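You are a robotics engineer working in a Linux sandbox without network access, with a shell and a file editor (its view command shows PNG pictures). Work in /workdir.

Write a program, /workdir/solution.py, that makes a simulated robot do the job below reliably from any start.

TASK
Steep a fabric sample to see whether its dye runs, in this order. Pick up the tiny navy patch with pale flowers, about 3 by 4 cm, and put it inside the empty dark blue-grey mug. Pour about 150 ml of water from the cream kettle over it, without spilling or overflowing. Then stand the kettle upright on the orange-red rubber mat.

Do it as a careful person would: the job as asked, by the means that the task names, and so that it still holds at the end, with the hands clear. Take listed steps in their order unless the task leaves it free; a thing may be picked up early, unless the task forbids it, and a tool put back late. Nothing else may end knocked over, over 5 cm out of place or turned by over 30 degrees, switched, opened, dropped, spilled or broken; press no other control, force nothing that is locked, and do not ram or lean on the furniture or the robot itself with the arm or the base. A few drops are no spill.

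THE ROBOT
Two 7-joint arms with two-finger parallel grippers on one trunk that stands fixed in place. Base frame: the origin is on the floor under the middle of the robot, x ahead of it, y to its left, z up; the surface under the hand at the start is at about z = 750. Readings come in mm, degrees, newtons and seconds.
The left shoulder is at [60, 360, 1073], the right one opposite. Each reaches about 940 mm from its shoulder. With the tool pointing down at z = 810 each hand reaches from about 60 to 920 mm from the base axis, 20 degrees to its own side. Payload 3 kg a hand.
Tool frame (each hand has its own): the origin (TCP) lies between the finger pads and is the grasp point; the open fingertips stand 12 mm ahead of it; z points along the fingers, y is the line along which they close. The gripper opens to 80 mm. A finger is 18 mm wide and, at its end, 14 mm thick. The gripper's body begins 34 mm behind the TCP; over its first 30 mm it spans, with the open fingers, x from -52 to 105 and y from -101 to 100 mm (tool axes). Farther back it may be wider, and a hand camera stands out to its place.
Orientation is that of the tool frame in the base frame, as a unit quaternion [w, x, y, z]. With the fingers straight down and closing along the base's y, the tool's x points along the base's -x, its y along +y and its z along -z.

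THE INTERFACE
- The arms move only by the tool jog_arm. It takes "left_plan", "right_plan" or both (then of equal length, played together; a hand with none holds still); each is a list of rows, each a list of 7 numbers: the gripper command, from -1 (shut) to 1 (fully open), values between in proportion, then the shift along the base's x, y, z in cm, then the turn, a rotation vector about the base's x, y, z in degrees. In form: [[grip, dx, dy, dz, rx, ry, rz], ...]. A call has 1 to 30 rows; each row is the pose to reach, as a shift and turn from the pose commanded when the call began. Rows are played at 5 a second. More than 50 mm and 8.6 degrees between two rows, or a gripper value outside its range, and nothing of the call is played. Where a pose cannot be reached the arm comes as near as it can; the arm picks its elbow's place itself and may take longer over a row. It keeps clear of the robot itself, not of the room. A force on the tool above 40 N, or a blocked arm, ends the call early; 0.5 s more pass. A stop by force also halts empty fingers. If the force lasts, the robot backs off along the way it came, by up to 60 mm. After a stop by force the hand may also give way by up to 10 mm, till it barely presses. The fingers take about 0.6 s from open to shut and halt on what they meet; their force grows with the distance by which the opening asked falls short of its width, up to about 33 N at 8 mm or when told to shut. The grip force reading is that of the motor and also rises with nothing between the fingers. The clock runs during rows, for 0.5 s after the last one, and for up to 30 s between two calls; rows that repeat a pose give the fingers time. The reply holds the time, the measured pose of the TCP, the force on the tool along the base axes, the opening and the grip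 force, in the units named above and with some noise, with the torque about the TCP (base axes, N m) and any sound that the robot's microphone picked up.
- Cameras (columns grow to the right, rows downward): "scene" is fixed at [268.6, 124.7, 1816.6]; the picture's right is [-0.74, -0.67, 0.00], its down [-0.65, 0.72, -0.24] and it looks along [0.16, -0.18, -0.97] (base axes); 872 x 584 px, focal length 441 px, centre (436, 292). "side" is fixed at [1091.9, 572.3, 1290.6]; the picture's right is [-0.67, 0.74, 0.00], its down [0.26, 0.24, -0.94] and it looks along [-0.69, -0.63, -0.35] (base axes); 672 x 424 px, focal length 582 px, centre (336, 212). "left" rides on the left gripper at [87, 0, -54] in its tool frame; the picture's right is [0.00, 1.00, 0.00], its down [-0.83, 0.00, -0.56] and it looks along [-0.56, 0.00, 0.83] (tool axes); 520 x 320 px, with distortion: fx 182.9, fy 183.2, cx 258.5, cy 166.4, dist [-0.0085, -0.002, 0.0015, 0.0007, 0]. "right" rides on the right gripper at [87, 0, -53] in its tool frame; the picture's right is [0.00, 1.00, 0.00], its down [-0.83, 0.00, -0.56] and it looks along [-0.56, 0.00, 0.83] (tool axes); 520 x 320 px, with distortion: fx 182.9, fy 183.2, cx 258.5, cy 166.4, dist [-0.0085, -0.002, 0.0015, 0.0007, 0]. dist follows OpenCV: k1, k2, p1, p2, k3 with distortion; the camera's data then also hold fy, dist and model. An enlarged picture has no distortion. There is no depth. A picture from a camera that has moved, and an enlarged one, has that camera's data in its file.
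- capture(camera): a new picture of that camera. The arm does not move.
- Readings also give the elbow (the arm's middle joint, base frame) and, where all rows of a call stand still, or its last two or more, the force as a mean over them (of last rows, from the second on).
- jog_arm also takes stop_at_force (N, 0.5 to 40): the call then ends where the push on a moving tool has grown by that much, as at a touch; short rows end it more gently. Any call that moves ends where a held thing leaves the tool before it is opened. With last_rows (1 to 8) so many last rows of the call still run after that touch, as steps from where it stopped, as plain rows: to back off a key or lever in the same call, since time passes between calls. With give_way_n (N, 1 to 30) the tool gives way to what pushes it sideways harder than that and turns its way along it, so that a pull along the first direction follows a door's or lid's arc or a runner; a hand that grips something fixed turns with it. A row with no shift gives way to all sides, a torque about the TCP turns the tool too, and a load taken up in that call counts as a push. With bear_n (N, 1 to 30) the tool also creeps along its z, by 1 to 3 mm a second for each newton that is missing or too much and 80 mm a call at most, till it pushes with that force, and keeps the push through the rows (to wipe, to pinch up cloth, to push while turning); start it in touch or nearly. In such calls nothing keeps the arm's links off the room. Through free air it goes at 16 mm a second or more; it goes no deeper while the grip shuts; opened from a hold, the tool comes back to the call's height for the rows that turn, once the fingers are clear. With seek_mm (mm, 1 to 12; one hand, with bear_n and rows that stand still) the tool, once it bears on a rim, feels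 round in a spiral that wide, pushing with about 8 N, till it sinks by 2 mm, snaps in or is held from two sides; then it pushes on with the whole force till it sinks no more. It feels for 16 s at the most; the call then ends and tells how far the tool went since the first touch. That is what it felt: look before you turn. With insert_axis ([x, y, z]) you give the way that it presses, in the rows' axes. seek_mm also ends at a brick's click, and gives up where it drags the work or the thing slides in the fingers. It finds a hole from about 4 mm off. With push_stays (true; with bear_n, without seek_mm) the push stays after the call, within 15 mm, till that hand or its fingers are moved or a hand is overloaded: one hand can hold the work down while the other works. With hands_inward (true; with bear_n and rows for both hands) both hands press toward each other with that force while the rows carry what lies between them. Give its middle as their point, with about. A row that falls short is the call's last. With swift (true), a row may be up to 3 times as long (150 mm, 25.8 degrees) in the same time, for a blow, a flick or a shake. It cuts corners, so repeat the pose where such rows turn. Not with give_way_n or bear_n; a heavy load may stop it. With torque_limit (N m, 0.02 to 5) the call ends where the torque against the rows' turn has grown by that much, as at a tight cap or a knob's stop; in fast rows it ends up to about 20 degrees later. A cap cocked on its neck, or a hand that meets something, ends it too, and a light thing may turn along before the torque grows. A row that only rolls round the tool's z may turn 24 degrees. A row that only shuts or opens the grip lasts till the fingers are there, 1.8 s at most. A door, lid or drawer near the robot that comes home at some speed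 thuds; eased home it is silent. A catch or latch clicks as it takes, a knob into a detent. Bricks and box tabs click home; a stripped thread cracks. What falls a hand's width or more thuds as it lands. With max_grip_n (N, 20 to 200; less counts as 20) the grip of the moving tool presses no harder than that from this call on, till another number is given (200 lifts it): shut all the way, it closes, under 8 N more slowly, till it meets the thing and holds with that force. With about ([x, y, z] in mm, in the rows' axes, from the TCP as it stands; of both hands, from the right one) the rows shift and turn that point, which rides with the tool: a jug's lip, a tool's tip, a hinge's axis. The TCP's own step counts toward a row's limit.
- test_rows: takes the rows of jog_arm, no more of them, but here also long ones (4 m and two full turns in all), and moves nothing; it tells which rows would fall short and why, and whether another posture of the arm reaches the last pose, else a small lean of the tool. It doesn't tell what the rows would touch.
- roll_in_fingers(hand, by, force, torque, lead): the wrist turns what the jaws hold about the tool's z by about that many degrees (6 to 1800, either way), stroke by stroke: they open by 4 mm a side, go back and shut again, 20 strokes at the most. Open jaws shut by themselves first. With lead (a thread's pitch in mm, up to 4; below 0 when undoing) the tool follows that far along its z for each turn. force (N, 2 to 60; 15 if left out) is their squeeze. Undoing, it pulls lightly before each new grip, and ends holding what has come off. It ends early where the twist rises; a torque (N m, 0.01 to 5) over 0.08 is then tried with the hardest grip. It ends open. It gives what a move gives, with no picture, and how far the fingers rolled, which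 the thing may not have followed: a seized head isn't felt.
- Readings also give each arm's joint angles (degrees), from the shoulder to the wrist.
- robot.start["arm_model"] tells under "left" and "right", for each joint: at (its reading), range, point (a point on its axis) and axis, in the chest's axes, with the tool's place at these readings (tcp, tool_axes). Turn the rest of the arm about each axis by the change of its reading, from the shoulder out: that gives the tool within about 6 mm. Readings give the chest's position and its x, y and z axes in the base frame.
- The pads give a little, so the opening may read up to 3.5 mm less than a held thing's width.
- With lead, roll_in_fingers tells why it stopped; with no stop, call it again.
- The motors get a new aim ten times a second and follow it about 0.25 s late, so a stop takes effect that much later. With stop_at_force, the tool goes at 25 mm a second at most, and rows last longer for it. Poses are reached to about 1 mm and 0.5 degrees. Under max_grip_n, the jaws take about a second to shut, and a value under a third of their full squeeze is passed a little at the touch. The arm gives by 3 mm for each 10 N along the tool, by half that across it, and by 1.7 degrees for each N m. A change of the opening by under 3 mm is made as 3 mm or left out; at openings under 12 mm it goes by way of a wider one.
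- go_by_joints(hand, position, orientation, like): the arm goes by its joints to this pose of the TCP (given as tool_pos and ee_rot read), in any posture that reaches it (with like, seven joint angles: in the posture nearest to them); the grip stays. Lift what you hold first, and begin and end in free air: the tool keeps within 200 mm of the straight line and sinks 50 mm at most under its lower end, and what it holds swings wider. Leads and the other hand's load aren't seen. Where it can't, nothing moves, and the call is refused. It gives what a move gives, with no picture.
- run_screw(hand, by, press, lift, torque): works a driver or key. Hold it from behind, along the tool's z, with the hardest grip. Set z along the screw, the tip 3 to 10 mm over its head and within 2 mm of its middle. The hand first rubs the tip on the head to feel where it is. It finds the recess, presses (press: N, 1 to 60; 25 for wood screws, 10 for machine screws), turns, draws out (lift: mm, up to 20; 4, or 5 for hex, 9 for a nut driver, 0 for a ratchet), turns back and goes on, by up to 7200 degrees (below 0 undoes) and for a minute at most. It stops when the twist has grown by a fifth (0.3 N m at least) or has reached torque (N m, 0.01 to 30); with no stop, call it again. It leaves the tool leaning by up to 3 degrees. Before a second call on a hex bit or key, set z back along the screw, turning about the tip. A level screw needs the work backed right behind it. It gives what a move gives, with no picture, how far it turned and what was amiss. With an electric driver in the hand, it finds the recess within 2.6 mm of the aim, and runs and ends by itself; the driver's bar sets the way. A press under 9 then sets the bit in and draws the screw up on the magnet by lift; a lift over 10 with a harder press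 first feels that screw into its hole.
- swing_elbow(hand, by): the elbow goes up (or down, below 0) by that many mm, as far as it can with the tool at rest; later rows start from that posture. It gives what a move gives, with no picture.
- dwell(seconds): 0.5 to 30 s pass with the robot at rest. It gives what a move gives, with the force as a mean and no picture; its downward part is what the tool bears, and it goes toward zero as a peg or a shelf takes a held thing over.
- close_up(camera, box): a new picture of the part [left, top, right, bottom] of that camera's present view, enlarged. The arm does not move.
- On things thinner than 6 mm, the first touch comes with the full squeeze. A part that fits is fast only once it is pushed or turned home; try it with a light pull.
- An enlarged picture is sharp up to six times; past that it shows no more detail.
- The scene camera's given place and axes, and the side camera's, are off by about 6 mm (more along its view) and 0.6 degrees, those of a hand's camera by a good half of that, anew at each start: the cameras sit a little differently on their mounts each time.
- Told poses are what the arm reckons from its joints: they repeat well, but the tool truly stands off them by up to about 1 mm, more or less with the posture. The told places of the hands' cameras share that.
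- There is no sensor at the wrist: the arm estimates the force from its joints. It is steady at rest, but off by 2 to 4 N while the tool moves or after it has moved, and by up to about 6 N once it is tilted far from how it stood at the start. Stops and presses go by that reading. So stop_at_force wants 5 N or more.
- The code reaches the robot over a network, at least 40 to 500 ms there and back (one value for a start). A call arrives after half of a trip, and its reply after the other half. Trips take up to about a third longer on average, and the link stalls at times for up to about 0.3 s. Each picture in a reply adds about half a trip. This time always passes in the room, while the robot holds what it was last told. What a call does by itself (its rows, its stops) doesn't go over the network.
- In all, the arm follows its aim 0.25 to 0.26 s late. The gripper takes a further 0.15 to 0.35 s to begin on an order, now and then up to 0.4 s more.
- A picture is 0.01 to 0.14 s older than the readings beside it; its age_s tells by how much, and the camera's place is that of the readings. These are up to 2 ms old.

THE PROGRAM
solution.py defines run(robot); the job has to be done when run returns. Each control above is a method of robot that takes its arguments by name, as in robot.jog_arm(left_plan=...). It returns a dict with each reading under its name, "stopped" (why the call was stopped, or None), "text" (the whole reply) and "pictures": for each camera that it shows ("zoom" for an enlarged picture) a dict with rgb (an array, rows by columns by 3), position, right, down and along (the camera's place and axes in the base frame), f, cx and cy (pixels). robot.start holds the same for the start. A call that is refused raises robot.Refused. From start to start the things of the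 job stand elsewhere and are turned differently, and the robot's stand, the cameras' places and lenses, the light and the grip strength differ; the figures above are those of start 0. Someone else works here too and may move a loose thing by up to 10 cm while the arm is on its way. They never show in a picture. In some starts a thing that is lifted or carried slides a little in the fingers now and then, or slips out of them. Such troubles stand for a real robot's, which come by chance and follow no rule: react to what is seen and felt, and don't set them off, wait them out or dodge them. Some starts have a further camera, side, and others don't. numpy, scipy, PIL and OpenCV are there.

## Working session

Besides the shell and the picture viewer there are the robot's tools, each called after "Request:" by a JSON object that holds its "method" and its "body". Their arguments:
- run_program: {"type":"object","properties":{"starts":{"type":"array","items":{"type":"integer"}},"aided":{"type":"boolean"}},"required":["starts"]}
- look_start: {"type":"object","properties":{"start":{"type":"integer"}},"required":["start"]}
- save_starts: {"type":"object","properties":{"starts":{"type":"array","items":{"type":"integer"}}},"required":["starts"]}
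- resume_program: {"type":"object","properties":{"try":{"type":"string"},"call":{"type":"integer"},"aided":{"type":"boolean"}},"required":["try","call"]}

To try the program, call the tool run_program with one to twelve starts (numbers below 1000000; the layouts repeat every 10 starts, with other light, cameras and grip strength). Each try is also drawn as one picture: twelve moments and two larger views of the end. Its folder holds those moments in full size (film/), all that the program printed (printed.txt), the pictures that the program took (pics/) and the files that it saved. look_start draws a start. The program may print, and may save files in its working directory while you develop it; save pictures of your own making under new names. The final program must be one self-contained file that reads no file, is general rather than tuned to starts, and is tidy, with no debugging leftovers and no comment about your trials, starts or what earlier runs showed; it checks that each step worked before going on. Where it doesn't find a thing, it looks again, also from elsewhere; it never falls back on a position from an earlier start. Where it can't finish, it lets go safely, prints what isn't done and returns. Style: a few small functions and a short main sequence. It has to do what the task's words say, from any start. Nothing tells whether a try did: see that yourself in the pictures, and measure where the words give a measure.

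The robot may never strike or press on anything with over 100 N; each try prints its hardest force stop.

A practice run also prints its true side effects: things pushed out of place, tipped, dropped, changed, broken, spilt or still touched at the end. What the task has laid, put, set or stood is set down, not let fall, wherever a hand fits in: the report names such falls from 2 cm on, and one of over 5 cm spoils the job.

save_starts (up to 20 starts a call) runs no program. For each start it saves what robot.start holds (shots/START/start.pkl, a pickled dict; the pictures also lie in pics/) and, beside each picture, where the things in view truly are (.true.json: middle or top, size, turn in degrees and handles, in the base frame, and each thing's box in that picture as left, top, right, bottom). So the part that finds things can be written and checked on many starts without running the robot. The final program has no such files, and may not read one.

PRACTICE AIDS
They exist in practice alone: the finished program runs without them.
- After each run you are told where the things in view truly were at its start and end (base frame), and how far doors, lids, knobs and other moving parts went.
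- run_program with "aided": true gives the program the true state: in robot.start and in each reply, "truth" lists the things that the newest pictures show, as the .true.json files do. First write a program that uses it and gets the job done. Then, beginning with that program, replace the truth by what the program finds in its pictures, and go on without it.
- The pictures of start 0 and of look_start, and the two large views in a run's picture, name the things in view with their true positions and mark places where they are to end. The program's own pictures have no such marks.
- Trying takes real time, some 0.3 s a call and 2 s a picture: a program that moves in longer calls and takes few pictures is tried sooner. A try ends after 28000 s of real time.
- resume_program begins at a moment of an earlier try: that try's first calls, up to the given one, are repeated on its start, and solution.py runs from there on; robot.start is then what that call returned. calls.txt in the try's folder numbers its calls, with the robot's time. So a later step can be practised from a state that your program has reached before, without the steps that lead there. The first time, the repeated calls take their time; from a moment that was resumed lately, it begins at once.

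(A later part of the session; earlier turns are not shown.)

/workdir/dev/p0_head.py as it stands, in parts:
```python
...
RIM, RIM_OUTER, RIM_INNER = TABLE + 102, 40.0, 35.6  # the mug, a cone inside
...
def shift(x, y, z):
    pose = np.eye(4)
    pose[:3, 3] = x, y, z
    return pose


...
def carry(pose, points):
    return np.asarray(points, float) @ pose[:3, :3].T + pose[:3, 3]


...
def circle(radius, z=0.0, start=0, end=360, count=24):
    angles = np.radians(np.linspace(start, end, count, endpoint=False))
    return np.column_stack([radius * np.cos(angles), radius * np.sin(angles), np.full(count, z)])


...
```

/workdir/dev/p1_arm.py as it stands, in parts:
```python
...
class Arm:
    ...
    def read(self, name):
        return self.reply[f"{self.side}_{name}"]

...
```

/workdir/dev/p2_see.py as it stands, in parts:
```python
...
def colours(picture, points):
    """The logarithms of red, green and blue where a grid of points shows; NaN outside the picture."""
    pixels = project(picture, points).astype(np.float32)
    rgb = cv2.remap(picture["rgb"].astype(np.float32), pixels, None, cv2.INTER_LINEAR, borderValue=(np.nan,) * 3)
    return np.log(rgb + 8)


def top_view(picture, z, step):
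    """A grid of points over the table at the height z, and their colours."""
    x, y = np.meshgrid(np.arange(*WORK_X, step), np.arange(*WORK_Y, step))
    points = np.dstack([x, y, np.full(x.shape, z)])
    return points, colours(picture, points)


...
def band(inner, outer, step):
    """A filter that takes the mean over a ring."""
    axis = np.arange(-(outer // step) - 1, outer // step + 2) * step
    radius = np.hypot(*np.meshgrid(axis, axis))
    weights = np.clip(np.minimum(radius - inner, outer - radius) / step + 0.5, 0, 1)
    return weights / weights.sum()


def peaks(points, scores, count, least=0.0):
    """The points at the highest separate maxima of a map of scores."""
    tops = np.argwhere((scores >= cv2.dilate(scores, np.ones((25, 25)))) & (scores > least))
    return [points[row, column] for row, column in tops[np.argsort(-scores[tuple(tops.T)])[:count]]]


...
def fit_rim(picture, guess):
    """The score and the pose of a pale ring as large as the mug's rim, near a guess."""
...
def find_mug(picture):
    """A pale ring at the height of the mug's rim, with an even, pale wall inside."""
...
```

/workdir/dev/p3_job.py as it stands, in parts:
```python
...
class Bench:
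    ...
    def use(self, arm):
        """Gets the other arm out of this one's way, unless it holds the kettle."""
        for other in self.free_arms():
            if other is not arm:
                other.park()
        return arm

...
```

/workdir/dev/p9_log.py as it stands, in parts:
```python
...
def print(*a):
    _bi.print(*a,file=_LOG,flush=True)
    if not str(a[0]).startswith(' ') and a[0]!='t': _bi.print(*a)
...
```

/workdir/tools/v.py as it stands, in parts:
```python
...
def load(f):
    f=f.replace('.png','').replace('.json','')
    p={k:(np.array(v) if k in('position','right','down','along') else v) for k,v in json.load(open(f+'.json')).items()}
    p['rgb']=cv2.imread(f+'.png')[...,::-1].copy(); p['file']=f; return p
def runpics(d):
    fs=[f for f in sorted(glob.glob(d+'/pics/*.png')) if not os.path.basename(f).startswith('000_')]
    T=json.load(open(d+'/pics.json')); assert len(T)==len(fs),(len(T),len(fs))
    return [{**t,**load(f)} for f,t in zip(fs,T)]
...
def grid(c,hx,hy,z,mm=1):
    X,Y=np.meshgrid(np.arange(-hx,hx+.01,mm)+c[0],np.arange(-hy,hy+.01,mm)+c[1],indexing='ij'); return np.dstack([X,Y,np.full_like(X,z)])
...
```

```bash
cd /workdir && cat dev/p3_job.py dev/p9_log.py; cat tools/v.py tools/sub.py tools/brief.sh
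```

```text
# ---------------------------------------------------------------- looking

class Bench:
    """Both arms, where each thing was last seen, and where the kettle came from while it is held."""

    FINDERS = {"patch": (find_patch, 220), "mug": (find_mug, 230), "kettle": (find_kettle, 480), "mat": (find_mat, 450)}

    def __init__(self, robot):
        self.robot, self.right, self.left = robot, Arm(robot, "right"), Arm(robot, "left")
        self.seen, self.taken_from = {}, None

    def free_arms(self):
        return [self.left] if self.taken_from is not None else [self.right, self.left]

    def use(self, arm):
        """Gets the other arm out of this one's way, unless it holds the kettle."""
        for other in self.free_arms():
            if other is not arm:
                other.park()
        return arm

    def look(self, find, spot, distance):
        """What the nearer free hand finds from above a spot. It stays well above a kettle that is held."""
        arm = self.use(min(self.free_arms(), key=lambda arm: abs(arm.shoulder[1] - spot[1, 3] + 80)))
        distance = distance if self.taken_from is None else 620
        return find(arm.picture()) if arm.look_down(spot, distance) else None

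    def survey(self):
        """Notes where the scene camera sees the things, with the free arms out of its view."""
        self.use(None)
        picture = self.robot.capture(camera="scene")["pictures"]["scene"]
        self.seen.update({name: pose for name, (find, _) in self.FINDERS.items() if (pose := find(picture)) is not None})

    def guesses(self, name, find):
        yield self.seen.pop(name, None)
        self.survey()
        yield self.seen.pop(name, None)
        for x, y in product((400, 650), (-250, 0, 300)):
            yield self.look(find, shift(x, y, TABLE), 450)

    def locate(self, name):
        """Follows one guess after another, till the thing is seen right below a hand."""
        find, distance = self.FINDERS[name]
        for guess in self.guesses(name, find):
            for _ in range(3):
                pose = None if guess is None else self.look(find, guess, distance)
                if pose is not None and apart(pose, guess) < 45:
                    self.seen[name] = pose
                    return pose
                guess = pose
        raise Unfinished(f"the {name} was not found")


def kettle_stands(arm, kettle, within=20):
    """Whether the hand's camera sees the kettle about in this pose."""
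    score, pose = refine(kettle_scorer(arm.picture()), kettle, [5, 5, 0, 0, 0, 3])
    print('   stands',round(score,2),np.round(gap(np.eye(4),np.linalg.inv(kettle)@pose),1).ravel())
    return score > 0.45 and apart(pose @ HOOK, kettle @ HOOK) < within and abs(gap(pose, kettle)[1][2]) < 12


# ---------------------------------------------------------------- the patch

def pick_patch(bench):
    """Pinches the patch across its short side."""
    patch, arm = bench.locate("patch"), bench.use(bench.right)
    grasp = min((downward((0, 0, 0), yaw) for yaw in (0, 180)), key=lambda pose: abs(arm.wrist(patch @ pose) + 40))
    arm.grip(50)
    require(arm.travel(shift(0, 0, 55) @ patch @ grasp), "the patch is out of reach")
    now = find_patch(arm.picture())
    require(now is not None and apart(now, patch) < 15, "the patch is no longer where it was")
    arm.go(shift(0, 0, 15) @ patch @ grasp, step=20)
    arm.follow(shift(0, 0, 4) @ patch @ grasp, step=1, stop_at_force=5)
    arm.grip(0)
    arm.rise(TABLE + 60)
    require(1 < arm.read("grip_width") < 10, "the fingers did not get the patch")


def drop_in_mug(arm, mug):
    """Puts the fingers into the mug and opens them bit by bit, as the way out gives them room."""
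    over = shift(*mug[:3, 3]) @ turn("z", arm.outward(mug))
    for lean, depth in ((0, 24), (12, 14), (24, 6)):
        hand = turn("y", -lean) @ downward((0, 0, 0), 280)
        if arm.travel(over @ shift(0, 0, 70) @ hand):
            break
    else:
        raise Unfinished("the mug is out of reach")
    for _ in range(4):
        now = find_mug(arm.picture())
        require(now is not None, "the mug is no longer where it was")
        moved, over[:3, 3] = apart(now, over), now[:3, 3]
        arm.go(over @ shift(0, 0, 70) @ hand)
        if moved < 12:
            break
    arm.go(over @ shift(0, 0, 20) @ hand)
    arm.go(over @ shift(0, 0, -depth) @ hand, step=5, stop_at_force=8)
    for z, opening in ((-depth, 12), (-depth / 2, 22), (12, 38)):
        arm.go(over @ shift(0, 0, z) @ hand, step=10)
        arm.grip(opening)
    arm.rise(RIM + 70)


def put_patch_in_mug(bench):
    mug = bench.locate("mug")
    if not holds_cloth(bench.right.picture(mug, 55), mug):
        pick_patch(bench)
        drop_in_mug(bench.right, mug)
        mug = bench.locate("mug")
        require(holds_cloth(bench.right.picture(mug, 55), mug), "the patch is not in the mug")


# ---------------------------------------------------------------- the kettle

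def turn_kettle(bench, kettle):
    """Turns the kettle where it stands, by the top of its handle, as far toward HOOK_YAWS as a hand can."""
    angle = wrap(np.mean(HOOK_YAWS) - bearing(kettle[:, 0]))
    angles, strokes = np.linspace(0, angle, 3 + int(abs(angle) // 10)), []
    for (yaw, lean), arm in product(((0, 0), (180, 22)), (bench.left, bench.right)):
        arc = [kettle @ turn("z", step) @ downward(TOP_BAR, yaw, lean) for step in angles]
        strokes.append((arm, list(takewhile(lambda pose: WRIST_RANGE[0] < arm.wrist(pose) < WRIST_RANGE[1], arc))))
    for arm, arc in sorted(strokes, key=lambda stroke: -len(stroke[1])):
        if len(arc) > 2 and bench.use(arm).travel(raised(arc[0], CLEAR)):
            while len(arc) > 2 and not arm.reaches(*arc, raised(arc[-1], CLEAR)):
                del arc[-2:]
            if len(arc) > 2:
                break
    else:
        raise Unfinished("no hand can turn the kettle")
    print('turn',arm.side,round(bearing(arc[0][:,0])-bearing(kettle[:,0])),round(angle),round(angles[len(arc)-1]))
    arm.grip(80)
    if kettle_stands(arm, kettle):
        arm.go(shift(0, 0, 45) @ arc[0])
        arm.go(arc[0], step=5, stop_at_force=10)
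        if 15 < arm.grip(0) < 30:
            arm.follow(*[shift(0, 0, 2) @ pose for pose in arc], twist=5)
        arm.grip(80)
        arm.rise(CLEAR)


def take_kettle(bench):
    """Hooks the handle from behind and lifts the kettle over the things on the table."""
    kettle = bench.locate("kettle")
    for _ in range(5):
        if HOOK_YAWS[0] < bearing(kettle[:, 0]) < HOOK_YAWS[1]:
            break
        turn_kettle(bench, kettle)
        kettle = bench.locate("kettle")
    else:
        raise Unfinished("the kettle's handle does not face the hand")
    arm = bench.use(bench.right)
    arm.grip(80)
    arm.rise(CLEAR)
    require(arm.swing(kettle @ shift(90, 0, 160) @ HOOK, HOOK_POSTURE), "the kettle is out of reach")
    for pose in (shift(90, 0, 160), shift(60, 0, 0)):
        arm.go(kettle @ pose @ HOOK)
        require(kettle_stands(arm, kettle), "the kettle is no longer where it was")
    bench.taken_from = kettle
    for depth in (0, 7, 14):
        arm.follow(kettle @ shift(-depth, 0, 0) @ HOOK, step=5, stop_at_force=8)
        if arm.grip(0) < 3:
            break
        arm.grip(80)
    else:
        raise Unfinished("the fingers did not shut behind the handle")
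    bench.taken_from = raised(arm.goal, TABLE + 148) @ np.linalg.inv(HOOK)
    arm.go(shift(0, 0, 30) @ arm.goal, step=5)
    require(kettle_stands(arm, arm.goal @ np.linalg.inv(HOOK)), "the kettle did not come along")
    arm.go(raised(arm.goal, CARRY), step=20)


def set_kettle_down(bench, place):
    """Lowers the kettle onto a place, lets go and draws the hand back."""
    arm = bench.right
    if apart(arm.goal, place @ HOOK) > 30:
        arm.follow(raised(arm.goal, CARRY), raised(place @ HOOK, CARRY), step=20, twist=4)
    arm.follow(shift(0, 0, 12) @ place @ HOOK, step=20)
    arm.follow(shift(0, 0, -2) @ place @ HOOK, step=2)
    arm.grip(80)
    bench.seen["kettle"], bench.taken_from = place, None
    arm.follow(arm.goal @ shift(0, 0, -70), step=20)


def stand_kettle_on_mat(bench):
    if bench.taken_from is None:
        take_kettle(bench)
    mat = bench.locate("mat")
    place = shift(*mat[:3, 3]) @ turn("z", HOOK_YAWS[1] - 5)
    bench.right.go(raised(bench.right.goal, CARRY), raised(place @ HOOK, CARRY), step=25, twist=4)
    bench.right.go(shift(0, 0, 20) @ place @ HOOK, step=20)
    require(mat_lies(bench.left.picture(), mat), "the mat is no longer where it was")
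    set_kettle_down(bench, place)
    require(kettle_stands(bench.right, place) and mat_lies(bench.left.picture(), mat), "the kettle is not on the mat")


# ---------------------------------------------------------------- the water

def pouring(mug, tilt):
    """The hand's pose that holds the kettle at a tilt, its spout as low over the mug as its body allows."""
    height = np.interp(tilt, [0, 15, 30, 45, 55, 62], [240, 215, 120, 68, 42, 30])
    sag = np.interp(tilt, [35, 70], [0, 7])
    spout = shift(*mug[:3, 3]) @ turn("z", HOOK_YAWS[0]) @ shift(17, 0, height)
    return spout @ turn("y", -tilt) @ shift(*-SPOUT) @ HOOK @ turn("y", -sag)


def tilt_to(arm, mug, tilt, before):
    steps = np.linspace(before, tilt, 2 + int(abs(tilt - before) // 6))[1:]
    arm.go(*[pouring(mug, step) for step in steps], step=15, twist=3)


def water_in_mug(arm, mug):
    picture = arm.picture(mug, 55)
    score, rim = fit_rim(picture, mug)
    print('   rim',round(score,2),(rim-mug)[:3,3].round(1))
    require(score > 0.4 and apart(onto_height(picture, rim, RIM), mug) < 8, "the mug is no longer where it was")
    return water_in(wall_tint(picture, rim))


def watch_mug(bench, mug):
    """Brings the kettle to the mug and the left camera across from it; gives the mug as before and as now seen."""
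    for _ in range(3):
        bench.right.go(raised(pouring(mug, 0), CARRY), step=20, twist=4)
        across = shift(*mug[:3, 3]) @ turn("z", -55) @ viewpoint(300, 28, 0, CAMERA_PITCH)
        bench.left.rise(CLEAR)
        require(bench.left.swing(across, [10, 30, 20, 120, 110, 60, 0]), "the left camera cannot get to the mug")
        now = find_mug(bench.left.picture())
        require(now is not None, "the mug is no longer where it was")
        if apart(now, mug) < 14:
            return mug, now
        bench.seen["mug"] = mug = now
        bench.left.park()
    raise Unfinished("the mug does not stay in its place")


def pour_water(bench):
    """Tilts the kettle just enough to keep a thin stream going, till the mug holds what is wanted."""
    mug = bench.locate("mug")
    take_kettle(bench)
    before, mug = watch_mug(bench, mug)
    arm, aim = bench.right, blend(before, mug, 0.5)
    tilt, goal, amounts = 0, 50, [0.0] * 2
    try:
        while True:
            tilt, before = goal, tilt
            if tilt != before:
                tilt_to(arm, aim, tilt, before)
            amounts.append(water_in_mug(bench.left, mug))
            gain = (amounts[-1] - amounts[-3]) / 2
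            print('t',arm.reply['clock'],'tilt',tilt,'ml',round(amounts[-1]),'gain',round(gain,1))
            if tilt in (50,72): arm.picture()
            if amounts[-1] + max(gain, 0) > WANTED_ML + 3:
                tilt, before = tilt - 10, tilt
                arm.go(pouring(aim, tilt), twist=5)
                bench.robot.dwell(seconds=2)
                amounts += [water_in_mug(bench.left, mug)] * 3
                print('settled',round(amounts[-1]),'tilt',before,'pictures',len(amounts))
                if amounts[-1] > WANTED_ML - 10:
                    return
                continue
            goal = tilt + (2 if amounts[-1] == 0 else 1 if gain < 5 else 0)
            require(goal < 95 and len(amounts) < 120, "the kettle gives no more water")
    finally:
        tilt_to(arm, aim, 0, tilt)


# ---------------------------------------------------------------- the job

def let_go(bench):
    """Stands the kettle back if it is held, and takes the hands away."""
    bench.left.park()
    if bench.taken_from is not None:
        set_kettle_down(bench, bench.taken_from)
    bench.right.park()


def run(robot):
    bench = Bench(robot)
    steps = [put_patch_in_mug, pour_water, stand_kettle_on_mat]
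    failures = 0
    while steps and failures < 5:
        try:
            steps[0](bench)
            steps.pop(0)
        except (Unfinished, robot.Refused) as trouble:
            print(f"{steps[0].__name__}: {trouble}")
            failures += 1
            let_go(bench)
    let_go(bench)
    print("Not done: " + ", ".join(step.__name__.replace("_", " ") for step in steps) if steps else "Done.")

import json as _json, traceback as _tb, builtins as _bi
_LOG=open('log.txt','w')
def print(*a):
    _bi.print(*a,file=_LOG,flush=True)
    if not str(a[0]).startswith(' ') and a[0]!='t': _bi.print(*a)
class _Log:
    def __init__(s,r):
        s.r=r; s.start=r.start; s.Refused=r.Refused; s.n=0; s.f=_LOG; s.T=[]; s.hand={}
    def __getattr__(s,name):
        fn=getattr(s.r,name); print=_bi.print
        def call(**kw):
            s.n+=1
            try: L=fn(**kw)
            except Exception as e:
                print(s.n,name,'REFUSED',e,file=s.f,flush=True); raise
            who=_tb.extract_stack()[-9:-1]; who='>'.join(w.name for w in who if w.name not in('follow','go','picture','<module>','run','_run','main','<genexpr>','_run_code','_run_module_as_main','reaches'))
            if name=='test_rows': print(s.n,'test',who,L['text'][:150],file=s.f,flush=True)
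            elif L.get('pictures'):
                for c,p in L['pictures'].items():
                    p['truth']=L.get('truth',[])
                    s.T.append(dict(call=s.n,cam=kw['camera'],who=who,clock=L.get('clock'),truth=[t for t in p['truth'] if t['name'] in('kettle','grey mug','navy floral patch','iron rest','silicone iron rest')],hand=s.hand.get(kw['camera'])))
                    _json.dump(s.T,open('pics.json','w'))
                    print(s.n,'pic',len(s.T)-1,kw['camera'],who,L.get('clock'),file=s.f,flush=True)
            else:
                h=kw.get('hand') or ('left' if 'left_plan' in kw else 'right')
                s.hand[h]=[L[h+'_tool_pos'],L[h+'_ee_rot']]
                extra=[l[:200] for l in L['text'].split('\n') if not l.startswith(('left_','right_','clock','chest','left joints','right joints','truth'))]
                print(s.n,L['clock'],who,h[0],[round(v) for v in L[h+'_tool_pos']],'F',[round(v) for v in L[h+'_wrist_force']],'w',L[h+'_grip_width'],'q',[round(v) for v in L[h+'_joint angles']],*extra,file=s.f,flush=True)
            return L
        return call
def _true(p,what):
    T={t['name']:t for t in p.get('truth',[])}
    t=T.get({'patch':'navy floral patch','mug':'grey mug','kettle':'kettle','mat':'iron rest'}[what]) or (what=='mat' and T.get('silicone iron rest'))
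    if not t: return None
    if what=='kettle': return shift(*t['centre'])@turn('z',t['yaw'])@turn('y',-t['tilt'])@shift(-28,0,-98)
    if what=='mug': return shift(*t['centre'])@turn('z',t['yaw'])@shift(-17,0,51)
    return shift(*(t.get('centre') or t['top']))
def _wrap(what):
    f=globals()['find_'+what]
    def g(p):
        r=f(p); t=_true(p,what)
        print('   FIND',what,NOTE[-1],None if r is None else (r[:2,3].round().tolist(),round(bearing(r[:,0]))),'err',None if r is None or t is None else (r-t)[:2,3].round(1).tolist())
        return r
    globals()['find_'+what]=g; Bench.FINDERS[what]=(g,Bench.FINDERS[what][1])
for _w in ('patch','mug','kettle','mat'): _wrap(_w)
_run=run
def run(robot): _run(_Log(robot))
import json,cv2,numpy as np,glob,os,sys
exec(open('/workdir/dev/p0_head.py').read()); exec(open('/workdir/dev/p2_see.py').read())
def load(f):
    f=f.replace('.png','').replace('.json','')
    p={k:(np.array(v) if k in('position','right','down','along') else v) for k,v in json.load(open(f+'.json')).items()}
    p['rgb']=cv2.imread(f+'.png')[...,::-1].copy(); p['file']=f; return p
def runpics(d):
    fs=[f for f in sorted(glob.glob(d+'/pics/*.png')) if not os.path.basename(f).startswith('000_')]
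    T=json.load(open(d+'/pics.json')); assert len(T)==len(fs),(len(T),len(fs))
    return [{**t,**load(f)} for f,t in zip(fs,T)]
def tr(p,name):
    for t in p['truth']:
        if t['name']==name: return t
def true_mug(p):
    m=tr(p,'grey mug')
    if not m: return None
    a=np.radians(m['yaw']); mug=np.array(m['centre'])-17*np.array([np.cos(a),np.sin(a),0]); mug[2]=RIM; return mug
def true_kettle(p):
    k=tr(p,'kettle')
    return k and shift(*k['centre'])@turn('z',k['yaw'])@turn('y',-k['tilt'])@shift(-28,0,-98)
def tile(ims,cols,out,scale=1):
    ims=[cv2.resize(np.ascontiguousarray(i),None,fx=scale,fy=scale,interpolation=cv2.INTER_AREA if scale<1 else cv2.INTER_CUBIC) for i in ims]
    H=max(i.shape[0] for i in ims)+2;W=max(i.shape[1] for i in ims)+2
    M=np.zeros((-(-len(ims)//cols)*H,cols*W,3),np.uint8)
    for k,i in enumerate(ims):
        r,c=divmod(k,cols);M[r*H:r*H+i.shape[0],c*W:c*W+i.shape[1]]=i if i.ndim==3 else i[...,None]
    cv2.imwrite(out,M[...,::-1])
def shots(cams=('scene',)):
    out=[]
    for d in sorted(glob.glob('/workdir/shots/*'),key=lambda s:int(s.split('/')[-1])):
        for c in cams:
            f=d+f'/pics/000_{c}.png'
            if os.path.exists(f):
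                p=load(f); t=json.load(open(f.replace('.png','.true.json'))); p['truth']=t if isinstance(t,list) else t.get('things',t); p['start']=int(d.split('/')[-1]); p['cam']=c; out.append(p)
    return out
def grid(c,hx,hy,z,mm=1):
    X,Y=np.meshgrid(np.arange(-hx,hx+.01,mm)+c[0],np.arange(-hy,hy+.01,mm)+c[1],indexing='ij'); return np.dstack([X,Y,np.full_like(X,z)])
def show(L,gain=1): return np.clip(np.nan_to_num(np.exp(L)-8)*gain,0,255).astype(np.uint8)
def true_of(p,what):
    if what=='kettle': return true_kettle(p)
    if what=='mug':
        m=true_mug(p); return None if m is None else shift(*m)
    if what=='mat':
        m=tr(p,'iron rest') or tr(p,'silicone iron rest'); return m and shift(*(m.get('top') or m['centre'])[:2],MAT_TOP)@turn('z',m['yaw']+90)
    t=tr(p,'navy floral patch')
    if not t: return None
    (x,y),(w,h),a=cv2.minAreaRect(np.array(t['corners'],np.float32)[:,:2].copy()); return shift(x,y,t['centre'][2])@turn('z',a+90*(h>w))
def err(p,what):
    import time; t0=time.time(); f=globals()['find_'+what](p); dt=time.time()-t0; t=true_of(p,what); n=NOTE[-1]
    if f is None: return f"{what[:3]} {'MISS' if t is not None else '-'} {n}"
    if t is None: return f"{what[:3]} EXTRA{f[:2,3].round()} {n}"
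    a=bearing(f[:,0])-bearing(t[:,0]); a=wrap(a) if what=='kettle' else 0 if what=='mug' else (a+90)%180-90
    e=(f-t)[:2,3]
    return f"{what[:3]} {'BAD' if np.hypot(*e)>30 else ''}{e[0]:.0f},{e[1]:.0f},{a:.0f} {n}"
def overlay(p,pose,col=(0,255,0),im=None):
    im=cv2.resize(p['rgb'],None,fx=2,fy=2,interpolation=cv2.INTER_CUBIC) if im is None else im
    eye=carry(np.linalg.inv(pose),p['position']); d=np.zeros(im.shape,np.uint8)
    for c,pts in (HALO+(BODY+HANDLE+LID if eye[0]>0 else HANDLE+BODY+LID)):
        cv2.fillConvexPoly(d,cv2.convexHull((16*(2*project(p,carry(pose,pts))+.5)).clip(-1e5,1e5).astype(np.int32)),c,8,4)
    e=cv2.morphologyEx(d,cv2.MORPH_GRADIENT,np.ones((2,2))).max(-1)>0
    im[e]=col; return im
def pick(run,name): return [p for p in runpics('/workdir/runs/'+run) if name in p['file']][0]
def hand_of(p):
    h=shift(*p['hand'][0]); h[:3,:3]=Rotation.from_quat(np.roll(p['hand'][1],-1)).as_matrix(); return h
def sub(f,*pairs):
    s=open(f).read()
    for a,b in pairs:
        if isinstance(a,tuple):
            i=s.index(a[0]); j=s.index(a[1],i) if a[1] else len(s); s=s[:i]+b+s[j:]
        else:
            assert a in s,a
            s=s.replace(a,b)
    open(f,'w').write(s)
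# short digest of run logs
for d in "$@"; do echo "== $d"; grep -h 'FIND\|stands\|cloth\|corners\|REFUSED\|stopped\|^turn\|settled\|Done\|Not done\|^[a-z_]*: ' $d/log.txt | grep -v 'changed by as much' | sed -e 's/^ *//' -e 's/FIND //' -e 's/ err None//' -e 's/\.0\([],]\)/\1/g' -e 's/  */ /g' -e 's/, /,/g' | cut -c1-${W:-150} | paste -sd'|' ; done
```

```bash
cd /workdir && ls runs/ && ls runs/011_start35 runs/011_start35/pics | head -60 && cat runs/011_start35/log.txt | cut -c1-220 | head -70
```

```text
002_start0
003_start0
004_start7
005_start1
006_start1
007_start0
008_start21
009_start20
009_start22
010_start20
010_start23
010_start24
010_start29
011_start30
011_start35
011_start36
011_start37
011_start38
011_start39
runs/011_start35:
calls.txt
film
film.png
log.txt
pics
pics.json
printed.txt
solution.py

runs/011_start35/pics:
000_left.json
000_left.png
000_right.json
000_right.png
000_scene.json
000_scene.png
000_side.json
000_side.png
003_scene.json
003_scene.png
008_right.json
008_right.png
009_zoom.json
009_zoom.png
015_right.json
015_right.png
022_right.json
022_right.png
034_right.json
034_right.png
041_right.json
041_right.png
042_zoom.json
042_zoom.png
049_right.json
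049_right.png
053_scene.json
053_scene.png
056_right.json
056_right.png
058_right.json
058_right.png
062_left.json
062_left.png
066_right.json
066_right.png
069_right.json
069_right.png
073_left.json
073_left.png
079_right.json
079_right.png
080_zoom.json
080_zoom.png
084_scene.json
084_scene.png
087_right.json
087_right.png
089_right.json
1 2.2 locate>guesses>survey>use>park>travel>swing r [380, -540, 1200] F [0, 1, 0] w 79.9 q [-29, -35, 0, 133, 0, 82, -29]
2 4.1 locate>guesses>survey>use>park>travel>swing l [379, 540, 1200] F [-2, 0, 1] w 79.9 q [-29, -35, 0, 133, 0, 82, -29]
3 pic 0 scene put_patch_in_mug>locate>guesses>survey None
   FIND patch [1.0, 0.0, 0.0] ([498.0, -232.0], 90) err None
   FIND mug [0.88, 0.33, 0.18] ([764.0, -131.0], 0) err None
   FIND kettle [0.78, 0.13] ([388.0, 355.0], -179) err None
   FIND mat [0.99] ([351.0, -61.0], 180) err None
4 11.5 put_patch_in_mug>locate>look>look_down>travel>swing r [722, -93, 1049] F [1, 1, 0] w 79.9 q [29, 26, -2, 89, -26, 58, -99]
5 test put_patch_in_mug>locate>look>look_down>travel every row is in reach
6 12.7 put_patch_in_mug>locate>look>look_down>travel r [722, -93, 997] F [0, -1, 0] w 79.9 q [29, 29, -3, 92, -28, 52, -96]
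7 pic 1 right put_patch_in_mug>locate>look None
   FIND mug [0.75, 0.25, 0.11] ([786.0, -124.0], 0) err None
8 pic 2 right put_patch_in_mug None
   cloth 0.0
9 15.1 pick_patch>locate>look>look_down>travel>rise r [722, -93, 1050] F [0, 0, -1] w 79.9 q [28, 26, -2, 89, -26, 58, -99]
10 17.5 pick_patch>locate>look>look_down>travel>swing r [457, -193, 1050] F [1, -1, 0] w 79.9 q [32, -22, -2, 148, -32, 51, -86]
11 test put_patch_in_mug>pick_patch>locate>look>look_down>travel every row is in reach
12 19.3 put_patch_in_mug>pick_patch>locate>look>look_down>travel r [458, -193, 889] F [0, 0, 0] w 79.9 q [26, 0, -1, 152, -53, 30, -64]
13 pic 3 right put_patch_in_mug>pick_patch>locate>look None
   FIND patch [1.0, 0.0, 0.0] ([520.0, -227.0], 84) err None
14 22.1 put_patch_in_mug>pick_patch>grip r [458, -193, 889] F [0, 0, 0] w 50.2 q [26, 0, -1, 152, -53, 30, -64]
15 23.1 put_patch_in_mug>pick_patch>travel>rise r [457, -193, 920] F [1, 1, -1] w 50.2 q [27, -6, 0, 152, -47, 33, -70]
16 25.1 put_patch_in_mug>pick_patch>travel>swing r [521, -226, 920] F [-1, 0, -1] w 50.2 q [22, 2, -6, 141, 0, 37, -68]
17 test put_patch_in_mug>pick_patch>travel every row is in reach
18 26.4 put_patch_in_mug>pick_patch>travel r [520, -227, 809] F [0, 0, -1] w 50.2 q [15, 19, 1, 141, -1, 21, -67]
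19 pic 4 right put_patch_in_mug>pick_patch None
   FIND patch [1.0, 0.49, 0.0] ([521.0, -228.0], 84) err None
20 28.8 put_patch_in_mug>pick_patch r [520, -227, 769] F [0, 1, -1] w 50.2 q [15, 25, 1, 139, -2, 16, -66]
21 31.3 put_patch_in_mug>pick_patch r [521, -227, 762] F [0, 1, -1] w 50.2 q [15, 26, 1, 139, -2, 15, -66] stopped in row 10 (right hand): the force on the tool changed by as much as was asked; the commanded pose now lie
22 33.4 put_patch_in_mug>pick_patch>grip r [521, -227, 763] F [0, 0, -1] w 3.3 q [15, 26, 1, 139, -2, 15, -66]
23 34.4 put_patch_in_mug>pick_patch>rise r [520, -227, 810] F [0, 0, -2] w 3.3 q [14, 18, 2, 141, -2, 21, -66]
24 36.6 put_patch_in_mug>drop_in_mug>travel>rise r [520, -226, 1050] F [0, 0, -1] w 3.3 q [13, -10, 3, 134, 1, 57, -68]
25 39.7 put_patch_in_mug>drop_in_mug>travel>swing r [786, -123, 1050] F [0, 0, -1] w 3.3 q [16, 46, 3, 53, -2, 81, -99]
26 test put_patch_in_mug>drop_in_mug>travel every row is in reach
27 41.2 put_patch_in_mug>drop_in_mug>travel r [786, -124, 923] F [0, 0, -1] w 3.3 q [17, 49, 1, 66, -1, 65, -99]
28 pic 5 right put_patch_in_mug>drop_in_mug None
   FIND mug [0.2, 0.16] None err None
put_patch_in_mug: the mug is no longer where it was
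29 43.8 let_go>park>travel>rise r [786, -124, 1050] F [0, 0, -1] w 3.3 q [17, 46, 2, 53, -2, 81, -100]
30 46.9 let_go>park>travel>swing r [380, -540, 1200] F [0, 0, -1] w 3.0 q [-29, -35, 0, 133, 0, 82, -29]
31 49.7 put_patch_in_mug>locate>look>look_down>travel>swing r [744, -86, 1049] F [0, 0, 0] w 3.0 q [38, 31, -15, 83, -18, 59, -104]
32 test put_patch_in_mug>locate>look>look_down>travel every row is in reach
33 50.9 put_patch_in_mug>locate>look>look_down>travel r [744, -86, 997] F [-1, -1, 1] w 3.0 q [38, 34, -15, 86, -19, 53, -101]
34 pic 6 right put_patch_in_mug>locate>look None
   FIND mug [0.73, 0.33, 0.12] ([786.0, -124.0], 0) err None
35 pic 7 right put_patch_in_mug None
   cloth 0.0
36 53.3 pick_patch>locate>look>look_down>travel>rise r [744, -87, 1050] F [1, 0, 1] w 3.0 q [37, 31, -14, 83, -18, 59, -103]
37 55.8 pick_patch>locate>look>look_down>travel>swing r [480, -188, 1050] F [1, 0, 1] w 3.0 q [22, -18, 7, 144, -29, 50, -89]
38 test put_patch_in_mug>pick_patch>locate>look>look_down>travel every row is in reach
39 57.6 put_patch_in_mug>pick_patch>locate>look>look_down>travel r [480, -187, 888] F [0, -1, 0] w 3.0 q [18, 3, 8, 148, -52, 30, -65]
40 pic 8 right put_patch_in_mug>pick_patch>locate>look None
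   FIND patch [0.2, 0.0, 0.0] None err None
41 61.7 locate>guesses>survey>use>park>travel>rise r [480, -187, 1050] F [1, 0, -1] w 3.0 q [22, -18, 8, 144, -29, 50, -89]
42 64.0 locate>guesses>survey>use>park>travel>swing r [379, -540, 1200] F [1, 1, -2] w 3.0 q [-29, -35, 0, 133, 0, 82, -29]
43 pic 9 scene put_patch_in_mug>pick_patch>locate>guesses>survey None
   FIND patch [0.0, 0.0, 0.0] None err None
   FIND mug [0.89, 0.33, 0.17] ([764.0, -131.0], 0) err None
   FIND kettle [0.78, 0.15] ([388.0, 355.0], -179) err None
   FIND mat [0.99] ([351.0, -61.0], 180) err None
44 71.3 locate>guesses>look>look_down>travel>swing r [358, -212, 1114] F [2, -1, 0] w 3.0 q [41, -45, -2, 155, -28, 69, -88]
45 pic 10 right put_patch_in_mug>pick_patch>locate>guesses>look None
   FIND patch [0.3, 0.08, 0.07] None err None
46 74.5 locate>guesses>look>look_down>travel>swing r [345, 14, 1114] F [0, -1, 0] w 3.0 q [39, -20, 20, 136, -20, 56, -99]
47 pic 11 right put_patch_in_mug>pick_patch>locate>guesses>look None
   FIND patch [0.0, 0.0, 0.0] None err None
48 78.9 locate>guesses>look>use>park>travel>swing r [380, -541, 1200] F [-1, 0, -1] w 3.0 q [-29, -35, 0, 133, 0, 82, -30]
49 81.6 locate>guesses>look>look_down>travel>swing l [364, 257, 1115] F [-2, 2, 1] w 79.9 q [38, -48, -5, 156, -30, 72, -86]
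50 pic 12 left put_patch_in_mug>pick_patch>locate>guesses>look None
   FIND patch [0.07, 0.0, 0.0] None err None
```

```bash
cd /workdir && cat > /tmp/a.py <<'E'
exec(open('/workdir/tools/v.py').read())
runs=sorted(glob.glob('/workdir/runs/01[01]_*'))+['/workdir/runs/009_start20','/workdir/runs/009_start22']
for d in runs:
    for p in runpics(d):
        if p['cam'] in('left','right') and 'zoom' not in p['file'] and ('drop_in_mug' in p['who'] or 'watch_mug' in p['who']):
            points, seen = top_view(p, RIM, 1.5)
            light = np.nan_to_num(seen.mean(-1), nan=np.log(100))
            rim, wall, beyond = (cv2.filter2D(light, -1, band(r - 2, r + 2, 1.5)) for r in (38, 31, 45))
            pk=peaks(points, np.minimum(rim - wall, (rim - beyond) / 2), 3)
            fits = [fit_rim(p, shift(*point)) for point in pk]
            print(d[-11:],p['who'][-12:],round(p['position'][2]-RIM),[(round(s,2),(f[:3,3]-[0,0,RIM]).round(1).tolist()) for s,f in fits[:2]], pk[0])
E
python /tmp/a.py
```

```text
010_start20 >drop_in_mug 123 [(np.float64(0.85), [786.2, -128.9, 6.7]), (np.float64(0.23), [768.4, -11.5, -4.0])] [ 786.5 -125.5  852. ]
010_start23 >drop_in_mug 124 [(np.float64(0.78), [784.0, -127.8, 0.2]), (np.float64(0.17), [865.4, -26.6, 3.3])] [ 783.5 -127.   852. ]
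010_start23 er>watch_mug 265 [(np.float64(0.87), [781.4, -126.9, 8.8]), (np.float64(0.24), [874.6, 61.1, -5.6])] [ 783.5 -130.   852. ]
010_start24 >drop_in_mug 124 [(np.float64(0.8), [784.2, -132.7, 0.9]), (np.float64(0.18), [803.1, -42.6, 2.9])] [ 783.5 -131.5  852. ]
010_start24 er>watch_mug 265 [(np.float64(0.81), [782.3, -123.4, 8.9]), (np.float64(0.22), [871.4, 64.1, -1.1])] [ 785. -127.  852.]
010_start29 >drop_in_mug 124 [(np.float64(0.81), [784.8, -76.2, 2.2]), (np.float64(0.15), [797.4, 24.1, 1.3])] [785.  -74.5 852. ]
011_start30 >drop_in_mug 124 [(np.float64(0.76), [788.6, -127.8, 2.9]), (np.float64(0.19), [719.6, -56.7, -0.8])] [ 788.  -125.5  852. ]
011_start30 er>watch_mug 265 [(np.float64(0.7), [781.5, -124.2, 14.3]), (np.float64(0.19), [880.0, -6.9, -20.3])] [ 785. -130.  852.]
011_start35 >drop_in_mug 124 [(np.float64(0.74), [788.2, -129.5, 8.7]), (np.float64(0.2), [770.8, -4.0, -5.4])] [ 786.5 -125.5  852. ]
011_start36 >drop_in_mug 124 [(np.float64(0.78), [787.8, -79.8, 3.5]), (np.float64(0.1), [874.2, 36.8, 0.3])] [786.5 -77.5 852. ]
011_start36 er>watch_mug 265 [(np.float64(0.83), [783.0, -80.3, 1.9]), (np.float64(0.23), [874.5, 108.7, -10.5])] [783.5 -80.5 852. ]
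011_start37 >drop_in_mug 124 [(np.float64(0.74), [786.6, -80.4, 5.2]), (np.float64(0.15), [800.9, 20.7, 2.4])] [785.  -77.5 852. ]
011_start37 er>watch_mug 265 [(np.float64(0.85), [782.1, -75.1, 6.0]), (np.float64(0.18), [867.5, 112.1, -1.9])] [783.5 -77.5 852. ]
011_start38 >drop_in_mug 125 [(np.float64(0.83), [787.3, -127.4, 2.2]), (np.float64(0.19), [871.9, -16.8, 9.4])] [ 786.5 -125.5  852. ]
011_start38 er>watch_mug 260 [(np.float64(0.86), [781.0, -131.4, -3.4]), (np.float64(0.26), [684.0, -16.5, -1.7])] [ 780.5 -130.   852. ]
011_start39 >drop_in_mug 124 [(np.float64(0.8), [789.5, -82.8, 5.4]), (np.float64(0.11), [873.3, 38.7, -0.5])] [788.  -80.5 852. ]
011_start39 er>watch_mug 265 [(np.float64(0.88), [778.3, -74.1, 9.1]), (np.float64(0.19), [863.4, 45.3, -2.3])] [780.5 -77.5 852. ]
```

```bash
cd /workdir && cat > /tmp/a.py <<'E'
exec(open('/workdir/tools/v.py').read())
runs=sorted(glob.glob('/workdir/runs/01[01]_*'))
for d in runs:
    out=[]
    for p in runpics(d):
        if p['cam'] in('left','right') and 'zoom' in p['file'] and ('put_patch' in p['who'] and 'pour' not in p['who']):
            dy=-76 if p['position'][1]>-100 else -126
            g=shift(p['position'][0],p['position'][1],RIM)
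            g=find_mug(p)
            if g is None: out.append('none'); continue
            s,f=fit_rim(p,g)
            out.append((round(p['position'][2]-RIM),round(float(s),2),(f[:3,3]-[0,0,RIM]).round(1).tolist()))
    print(d[-11:],out[:2])
E
python /tmp/a.py; ls runs/011_start37/pics | grep zoom | grep png | head -50 | tr '\n' ' '
```

```text
010_start20 [(230, 0.87, [784.2, -125.0, 7.2]), (230, 0.89, [784.3, -124.8, 7.7])]
010_start23 [(230, 0.87, [783.8, -127.5, 3.0]), (230, 0.87, [783.7, -127.3, 3.2])]
010_start24 [(230, 0.88, [785.5, -130.5, 5.3]), (230, 0.87, [785.4, -130.5, 4.9])]
010_start29 [(230, 0.89, [782.8, -75.3, 4.1]), (230, 0.9, [782.5, -74.4, 1.7])]
011_start30 [(230, 0.78, [786.9, -124.2, 6.0]), (230, 0.7, [786.6, -124.3, 2.7])]
011_start35 [(230, 0.86, [784.9, -124.1, 12.0]), (230, 0.83, [785.4, -124.4, 11.7])]
011_start36 [(230, 0.84, [785.8, -76.7, 2.8]), (230, 0.81, [786.4, -77.1, 6.9])]
011_start37 [(230, 0.83, [785.3, -77.2, 6.4]), (230, 0.79, [785.8, -77.5, 8.3])]
011_start38 [(230, 0.89, [785.0, -125.7, 3.9]), (230, 0.9, [784.3, -125.7, -0.4])]
011_start39 [(231, 0.87, [788.2, -77.8, 9.6]), (230, 0.89, [787.9, -77.9, 9.7])]
009_zoom.png 049_zoom.png 098_zoom.png 101_zoom.png 103_zoom.png 105_zoom.png 107_zoom.png 109_zoom.png 111_zoom.png 114_zoom.png 116_zoom.png 118_zoom.png 120_zoom.png 122_zoom.png 125_zoom.png 127_zoom.png 128_zoom.png 129_zoom.png 130_zoom.png 131_zoom.png 132_zoom.png 134_zoom.png 136_zoom.png 138_zoom.png 139_zoom.png 140_zoom.png 142_zoom.png 143_zoom.png 144_zoom.png 146_zoom.png 148_zoom.png 149_zoom.png 150_zoom.png 153_zoom.png 156_zoom.png 
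```

```bash
cd /workdir && python - <<'E'
import json
for s in (0,1,2):
    t=json.load(open(f'shots/{s}/pics/000_scene.true.json'))
    t=t if isinstance(t,list) else t.get('things',t)
    for x in t:
        if s==0 or x['name'] in('grey mug',): print(s,x)
E
cat runs/011_start37/printed.txt; grep -h "^t \|settled\|  rim\|  step" runs/011_start37/log.txt | paste - - - | cut -c1-150
```

```text
0 {'name': 'navy floral patch', 'centre': [520.0, -230.0, 753.0], 'corners': [[530.0, -249.0, 752.0], [532.0, -214.0, 754.0], [508.0, -211.0, 753.0], [510.0, -248.0, 751.0]], 'top_z': 756.0, 'own_corners': [[530.0, -249.0, 752.0], [510.0, -248.0, 751.0], [507.0, -233.0, 754.0], [527.0, -248.0, 753.0]], 'lies_open': 0.63, 'box': [449, 220, 464, 235]}
0 {'name': 'grey mug', 'centre': [787.0, -143.0, 801.0], 'size': [114.0, 80.0, 101.0], 'yaw': -80.0, 'tilt': 0, 'foot_top_z': [750.0, 852.0], 'box': [332, 154, 370, 200]}
0 {'name': 'kettle', 'centre': [390.0, 260.0, 848.0], 'size': [219.0, 156.0, 196.0], 'yaw': 120.0, 'tilt': 0, 'foot_top_z': [750.0, 946.0], 'handles': [[343.0, 341.0, 863.0]], 'box': [326, 363, 395, 462]}
0 {'name': 'iron rest', 'top': [370.0, -60.0, 756.0], 'size': [120.0, 240.0], 'yaw': -90.0}
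0 {'name': 'kettle lid', 'centre': [404.0, 236.0, 949.0], 'handles': [[412.0, 222.0, 972.0]], 'moves': 'turns', 'axis': [-0.86, -0.5, 0.0], 'pivot': [375.0, 286.0, 949.0], 'now': -0.0, 'shut_open': [0.0, 82.0], 'box': [314, 381, 346, 429]}
0 {'name': 'kettle switch', 'centre': [461.0, 330.0, 772.0], 'handles': [[464.0, 334.0, 776.0]], 'moves': 'turns', 'axis': [-0.87, 0.5, 0.0], 'pivot': [442.0, 296.0, 772.0], 'now': -0.0, 'shut_open': [0.0, 14.0], 'box': [306, 402, 319, 416]}
0 {'name': 'glue brush', 'centre': [764.0, 142.0, 828.0], 'size': [6.0, 6.0, 152.0], 'yaw': -148.0, 'tilt': 17, 'foot_top_z': [754.0, 901.0]}
0 {'name': 'black pen', 'centre': [756.0, 134.0, 821.0], 'size': [11.0, 11.0, 133.0], 'yaw': -146.0, 'tilt': 7, 'foot_top_z': [754.0, 887.0], 'box': [272, 249, 286, 265]}
0 {'name': 'thick grey marker', 'centre': [772.0, 149.0, 818.0], 'size': [16.0, 16.0, 128.0], 'yaw': -146.0, 'tilt': 0, 'foot_top_z': [754.0, 882.0], 'box': [259, 247, 279, 264]}
0 {'name': 'white fabric pen', 'centre': [783.0, 164.0, 818.0], 'size': [10.0, 10.0, 128.0], 'yaw': -146.0, 'tilt': 6, 'foot_top_z': [754.0, 882.0], 'box': [250, 253, 272, 265]}
0 {'name': 'black pen', 'centre': [767.0, 115.0, 814.0], 'size': [11.0, 11.0, 120.0], 'yaw': -146.0, 'tilt': 7, 'foot_top_z': [754.0, 875.0], 'box': [277, 240, 289, 260]}
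0 {'name': 'pen cup', 'centre': [783.0, 136.0, 820.0], 'size': [88.0, 86.0, 139.0], 'yaw': -160.0, 'tilt': 0, 'foot_top_z': [750.0, 889.0], 'box': [241, 223, 294, 273]}
0 {'name': 'grey marker', 'centre': [788.0, 141.0, 819.0], 'size': [11.0, 11.0, 130.0], 'yaw': -146.0, 'tilt': 0, 'foot_top_z': [754.0, 884.0], 'box': [257, 241, 274, 256]}
0 {'name': 'glue brush', 'centre': [794.0, 119.0, 828.0], 'size': [6.0, 6.0, 152.0], 'yaw': -146.0, 'tilt': 15, 'foot_top_z': [754.0, 902.0], 'box': [262, 222, 282, 256]}
0 {'name': 'white fineliner', 'centre': [794.0, 159.0, 813.0], 'size': [10.0, 10.0, 118.0], 'yaw': -147.0, 'tilt': 9, 'foot_top_z': [754.0, 872.0]}
0 {'name': 'grey brush pen', 'centre': [789.0, 110.0, 816.0], 'size': [11.0, 11.0, 124.0], 'yaw': -146.0, 'tilt': 7, 'foot_top_z': [754.0, 879.0], 'box': [270, 230, 281, 250]}
1 {'name': 'grey mug', 'centre': [787.0, -193.0, 801.0], 'size': [114.0, 80.0, 101.0], 'yaw': -80.0, 'tilt': 0, 'foot_top_z': [750.0, 852.0], 'box': [209, 146, 272, 218]}
2 {'name': 'grey mug', 'centre': [787.0, -193.0, 801.0], 'size': [114.0, 80.0, 101.0], 'yaw': -80.0, 'tilt': 0, 'foot_top_z': [750.0, 852.0], 'box': [505, 130, 559, 181]}
turn right 0 30 30
settled 166 tilt 82 pictures 37
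Done.
   rim 0.9 [-1.3  1.5  2.4]	   step 0.016 h 4.75	t 128.5 tilt 50 ml 0 gain 0.0
   rim 0.9 [-1.2  1.2  1.7]	   step 0.017 h 4.75	t 129.6 tilt 52 ml 0 gain 0.0
   rim 0.88 [-1.3  1.9  2.8]	   step 0.012 h 4.75	t 130.6 tilt 54 ml 0 gain 0.0
   rim 0.84 [-1.6  2.   2.7]	   step 0.017 h 4.75	t 131.5 tilt 56 ml 0 gain 0.0
   rim 0.79 [-1.4  1.8  3.7]	   step 0.017 h 6.25	t 132.6 tilt 58 ml 0 gain 0.0
   rim 0.78 [-1.3  1.8  2.6]	   step 0.018 h 4.75	t 133.6 tilt 60 ml 0 gain 0.0
   rim 0.79 [-1.5  0.4  0.8]	   step 0.016 h 6.25	t 134.6 tilt 62 ml 0 gain 0.0
   rim 0.79 [-1.4  1.6  2.9]	   step 0.015 h 6.75	t 135.7 tilt 64 ml 0 gain 0.0
   rim 0.8 [-1.5  1.3  2.9]	   step 0.011 h 4.75	t 136.8 tilt 66 ml 0 gain 0.0
   rim 0.79 [-1.6  1.2  2.9]	   step 0.017 h 5.75	t 137.7 tilt 68 ml 0 gain 0.0
   rim 0.79 [-1.8  1.9  4.6]	   step 0.014 h 4.75	t 138.8 tilt 70 ml 0 gain 0.0
   rim 0.78 [-1.3  1.4  2.8]	   step 0.014 h 4.75	t 139.8 tilt 72 ml 0 gain 0.0
   rim 0.79 [-1.3  1.5  2. ]	   step 0.019 h 25.25	t 140.9 tilt 74 ml 0 gain 0.0
   rim 0.81 [-1.   1.   0.3]	   step 0.107 h 10.75	t 141.9 tilt 76 ml 21 gain 10.7
   rim 0.8 [-1.5  2.3  3.6]	   step 0.111 h 8.25	t 141.9 tilt 76 ml 16 gain 8.1
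   rim 0.81 [-1.3  2.2  3.8]	   step 0.125 h 15.75	t 141.9 tilt 76 ml 32 gain 5.4
   rim 0.79 [-1.   0.6  0.3]	   step 0.137 h 18.25	t 141.9 tilt 76 ml 38 gain 10.7
   rim 0.81 [-1.2  1.3  2. ]	   step 0.139 h 20.75	t 141.9 tilt 76 ml 43 gain 5.6
   rim 0.81 [-1.8  2.6  3.4]	   step 0.137 h 23.25	t 141.9 tilt 76 ml 49 gain 5.7
   rim 0.8 [-1.4  2.1  3.2]	   step 0.125 h 20.75	t 141.9 tilt 76 ml 43 gain 0.0
   rim 0.82 [-1.6  2.3  3.4]	   step 0.139 h 26.25	t 143.9 tilt 77 ml 56 gain 3.5
   rim 0.81 [-1.3  1.2  2. ]	   step 0.139 h 37.75	t 145.6 tilt 78 ml 85 gain 20.9
   rim 0.81 [-1.3  1.3  2.1]	   step 0.147 h 39.25	t 145.6 tilt 78 ml 89 gain 16.4
   rim 0.81 [-1.5  1.3  2.5]	   step 0.13 h 38.75	t 145.6 tilt 78 ml 88 gain 1.3
   rim 0.81 [-1.6  2.3  3.4]	   step 0.138 h 44.75	t 147.1 tilt 79 ml 104 gain 7.5
   rim 0.81 [-1.2  0.5  0.3]	   step 0.15 h 46.25	t 147.1 tilt 79 ml 108 gain 10.2
   rim 0.81 [-1.1  0.4 -0.1]	   step 0.15 h 47.75	t 147.1 tilt 79 ml 112 gain 4.2
   rim 0.81 [-1.5  1.6  2.8]	   step 0.147 h 49.75	t 148.3 tilt 80 ml 118 gain 5.0
   rim 0.81 [-1.2  0.8  0.5]	   step 0.146 h 56.25	t 149.4 tilt 81 ml 137 gain 12.5
   rim 0.8 [-1.2  1.3  1.5]	   step 0.142 h 56.75	t 149.4 tilt 81 ml 139 gain 10.4
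   rim 0.81 [-1.4  1.1  1.5]	   step 0.144 h 58.75	t 149.4 tilt 81 ml 145 gain 3.8
   rim 0.81 [-1.4  2.3  3.6]	   step 0.141 h 62.75	t 150.8 tilt 82 ml 158 gain 9.3
   rim 0.77 [-1.6  1.8  3.4]	   step 0.155 h 65.25	settled 166 tilt 82 pictures 37
```

```bash
cd /workdir && cat > /tmp/a.py <<'E'
exec(open('/workdir/tools/v.py').read())
import matplotlib; matplotlib.use('Agg'); import matplotlib.pyplot as plt
runs=sorted(glob.glob('/workdir/runs/01[01]_*'))
fig,ax=plt.subplots(2,2,figsize=(15,10)); ax=ax.ravel(); ims=[]
for d in runs:
    for p in runpics(d):
        if p['cam'] in('left','right') and 'zoom' in p['file'] and ('put_patch' in p['who'] and 'pour' not in p['who']):
            g=find_mug(p)
            s,f=fit_rim(p,g)
            rs=np.arange(10,46,0.1)
            L=colours(p,carry(g,np.array([circle(r,count=180) for r in rs])))
            ax[0].plot(rs,np.nanmedian(L.mean(-1),axis=1),label=d[-2:])
            L=colours(p,carry(f,np.array([circle(r,count=180) for r in rs])))
            ax[1].plot(rs,np.nanmedian(L.mean(-1),axis=1),label=d[-2:])
            ims.append(p['rgb']); break
for a in ax[:2]: a.grid(); a.legend(); a.set_xlim(30,46)
ax[2].imshow(ims[1]); ax[3].imshow(ims[5])
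plt.tight_layout(); plt.savefig('view/prof.png',dpi=80)
E
python /tmp/a.py
```

```text
Traceback (most recent call last):
  File "/tmp/a.py", line 2, in <module>
    import matplotlib; matplotlib.use('Agg'); import matplotlib.pyplot as plt
    ^^^^^^^^^^^^^^^^^
ModuleNotFoundError: No module named 'matplotlib'
```

View /workdir/view/prof.png

```text
The path /workdir/view/prof.png does not exist. Please provide a valid path.
```

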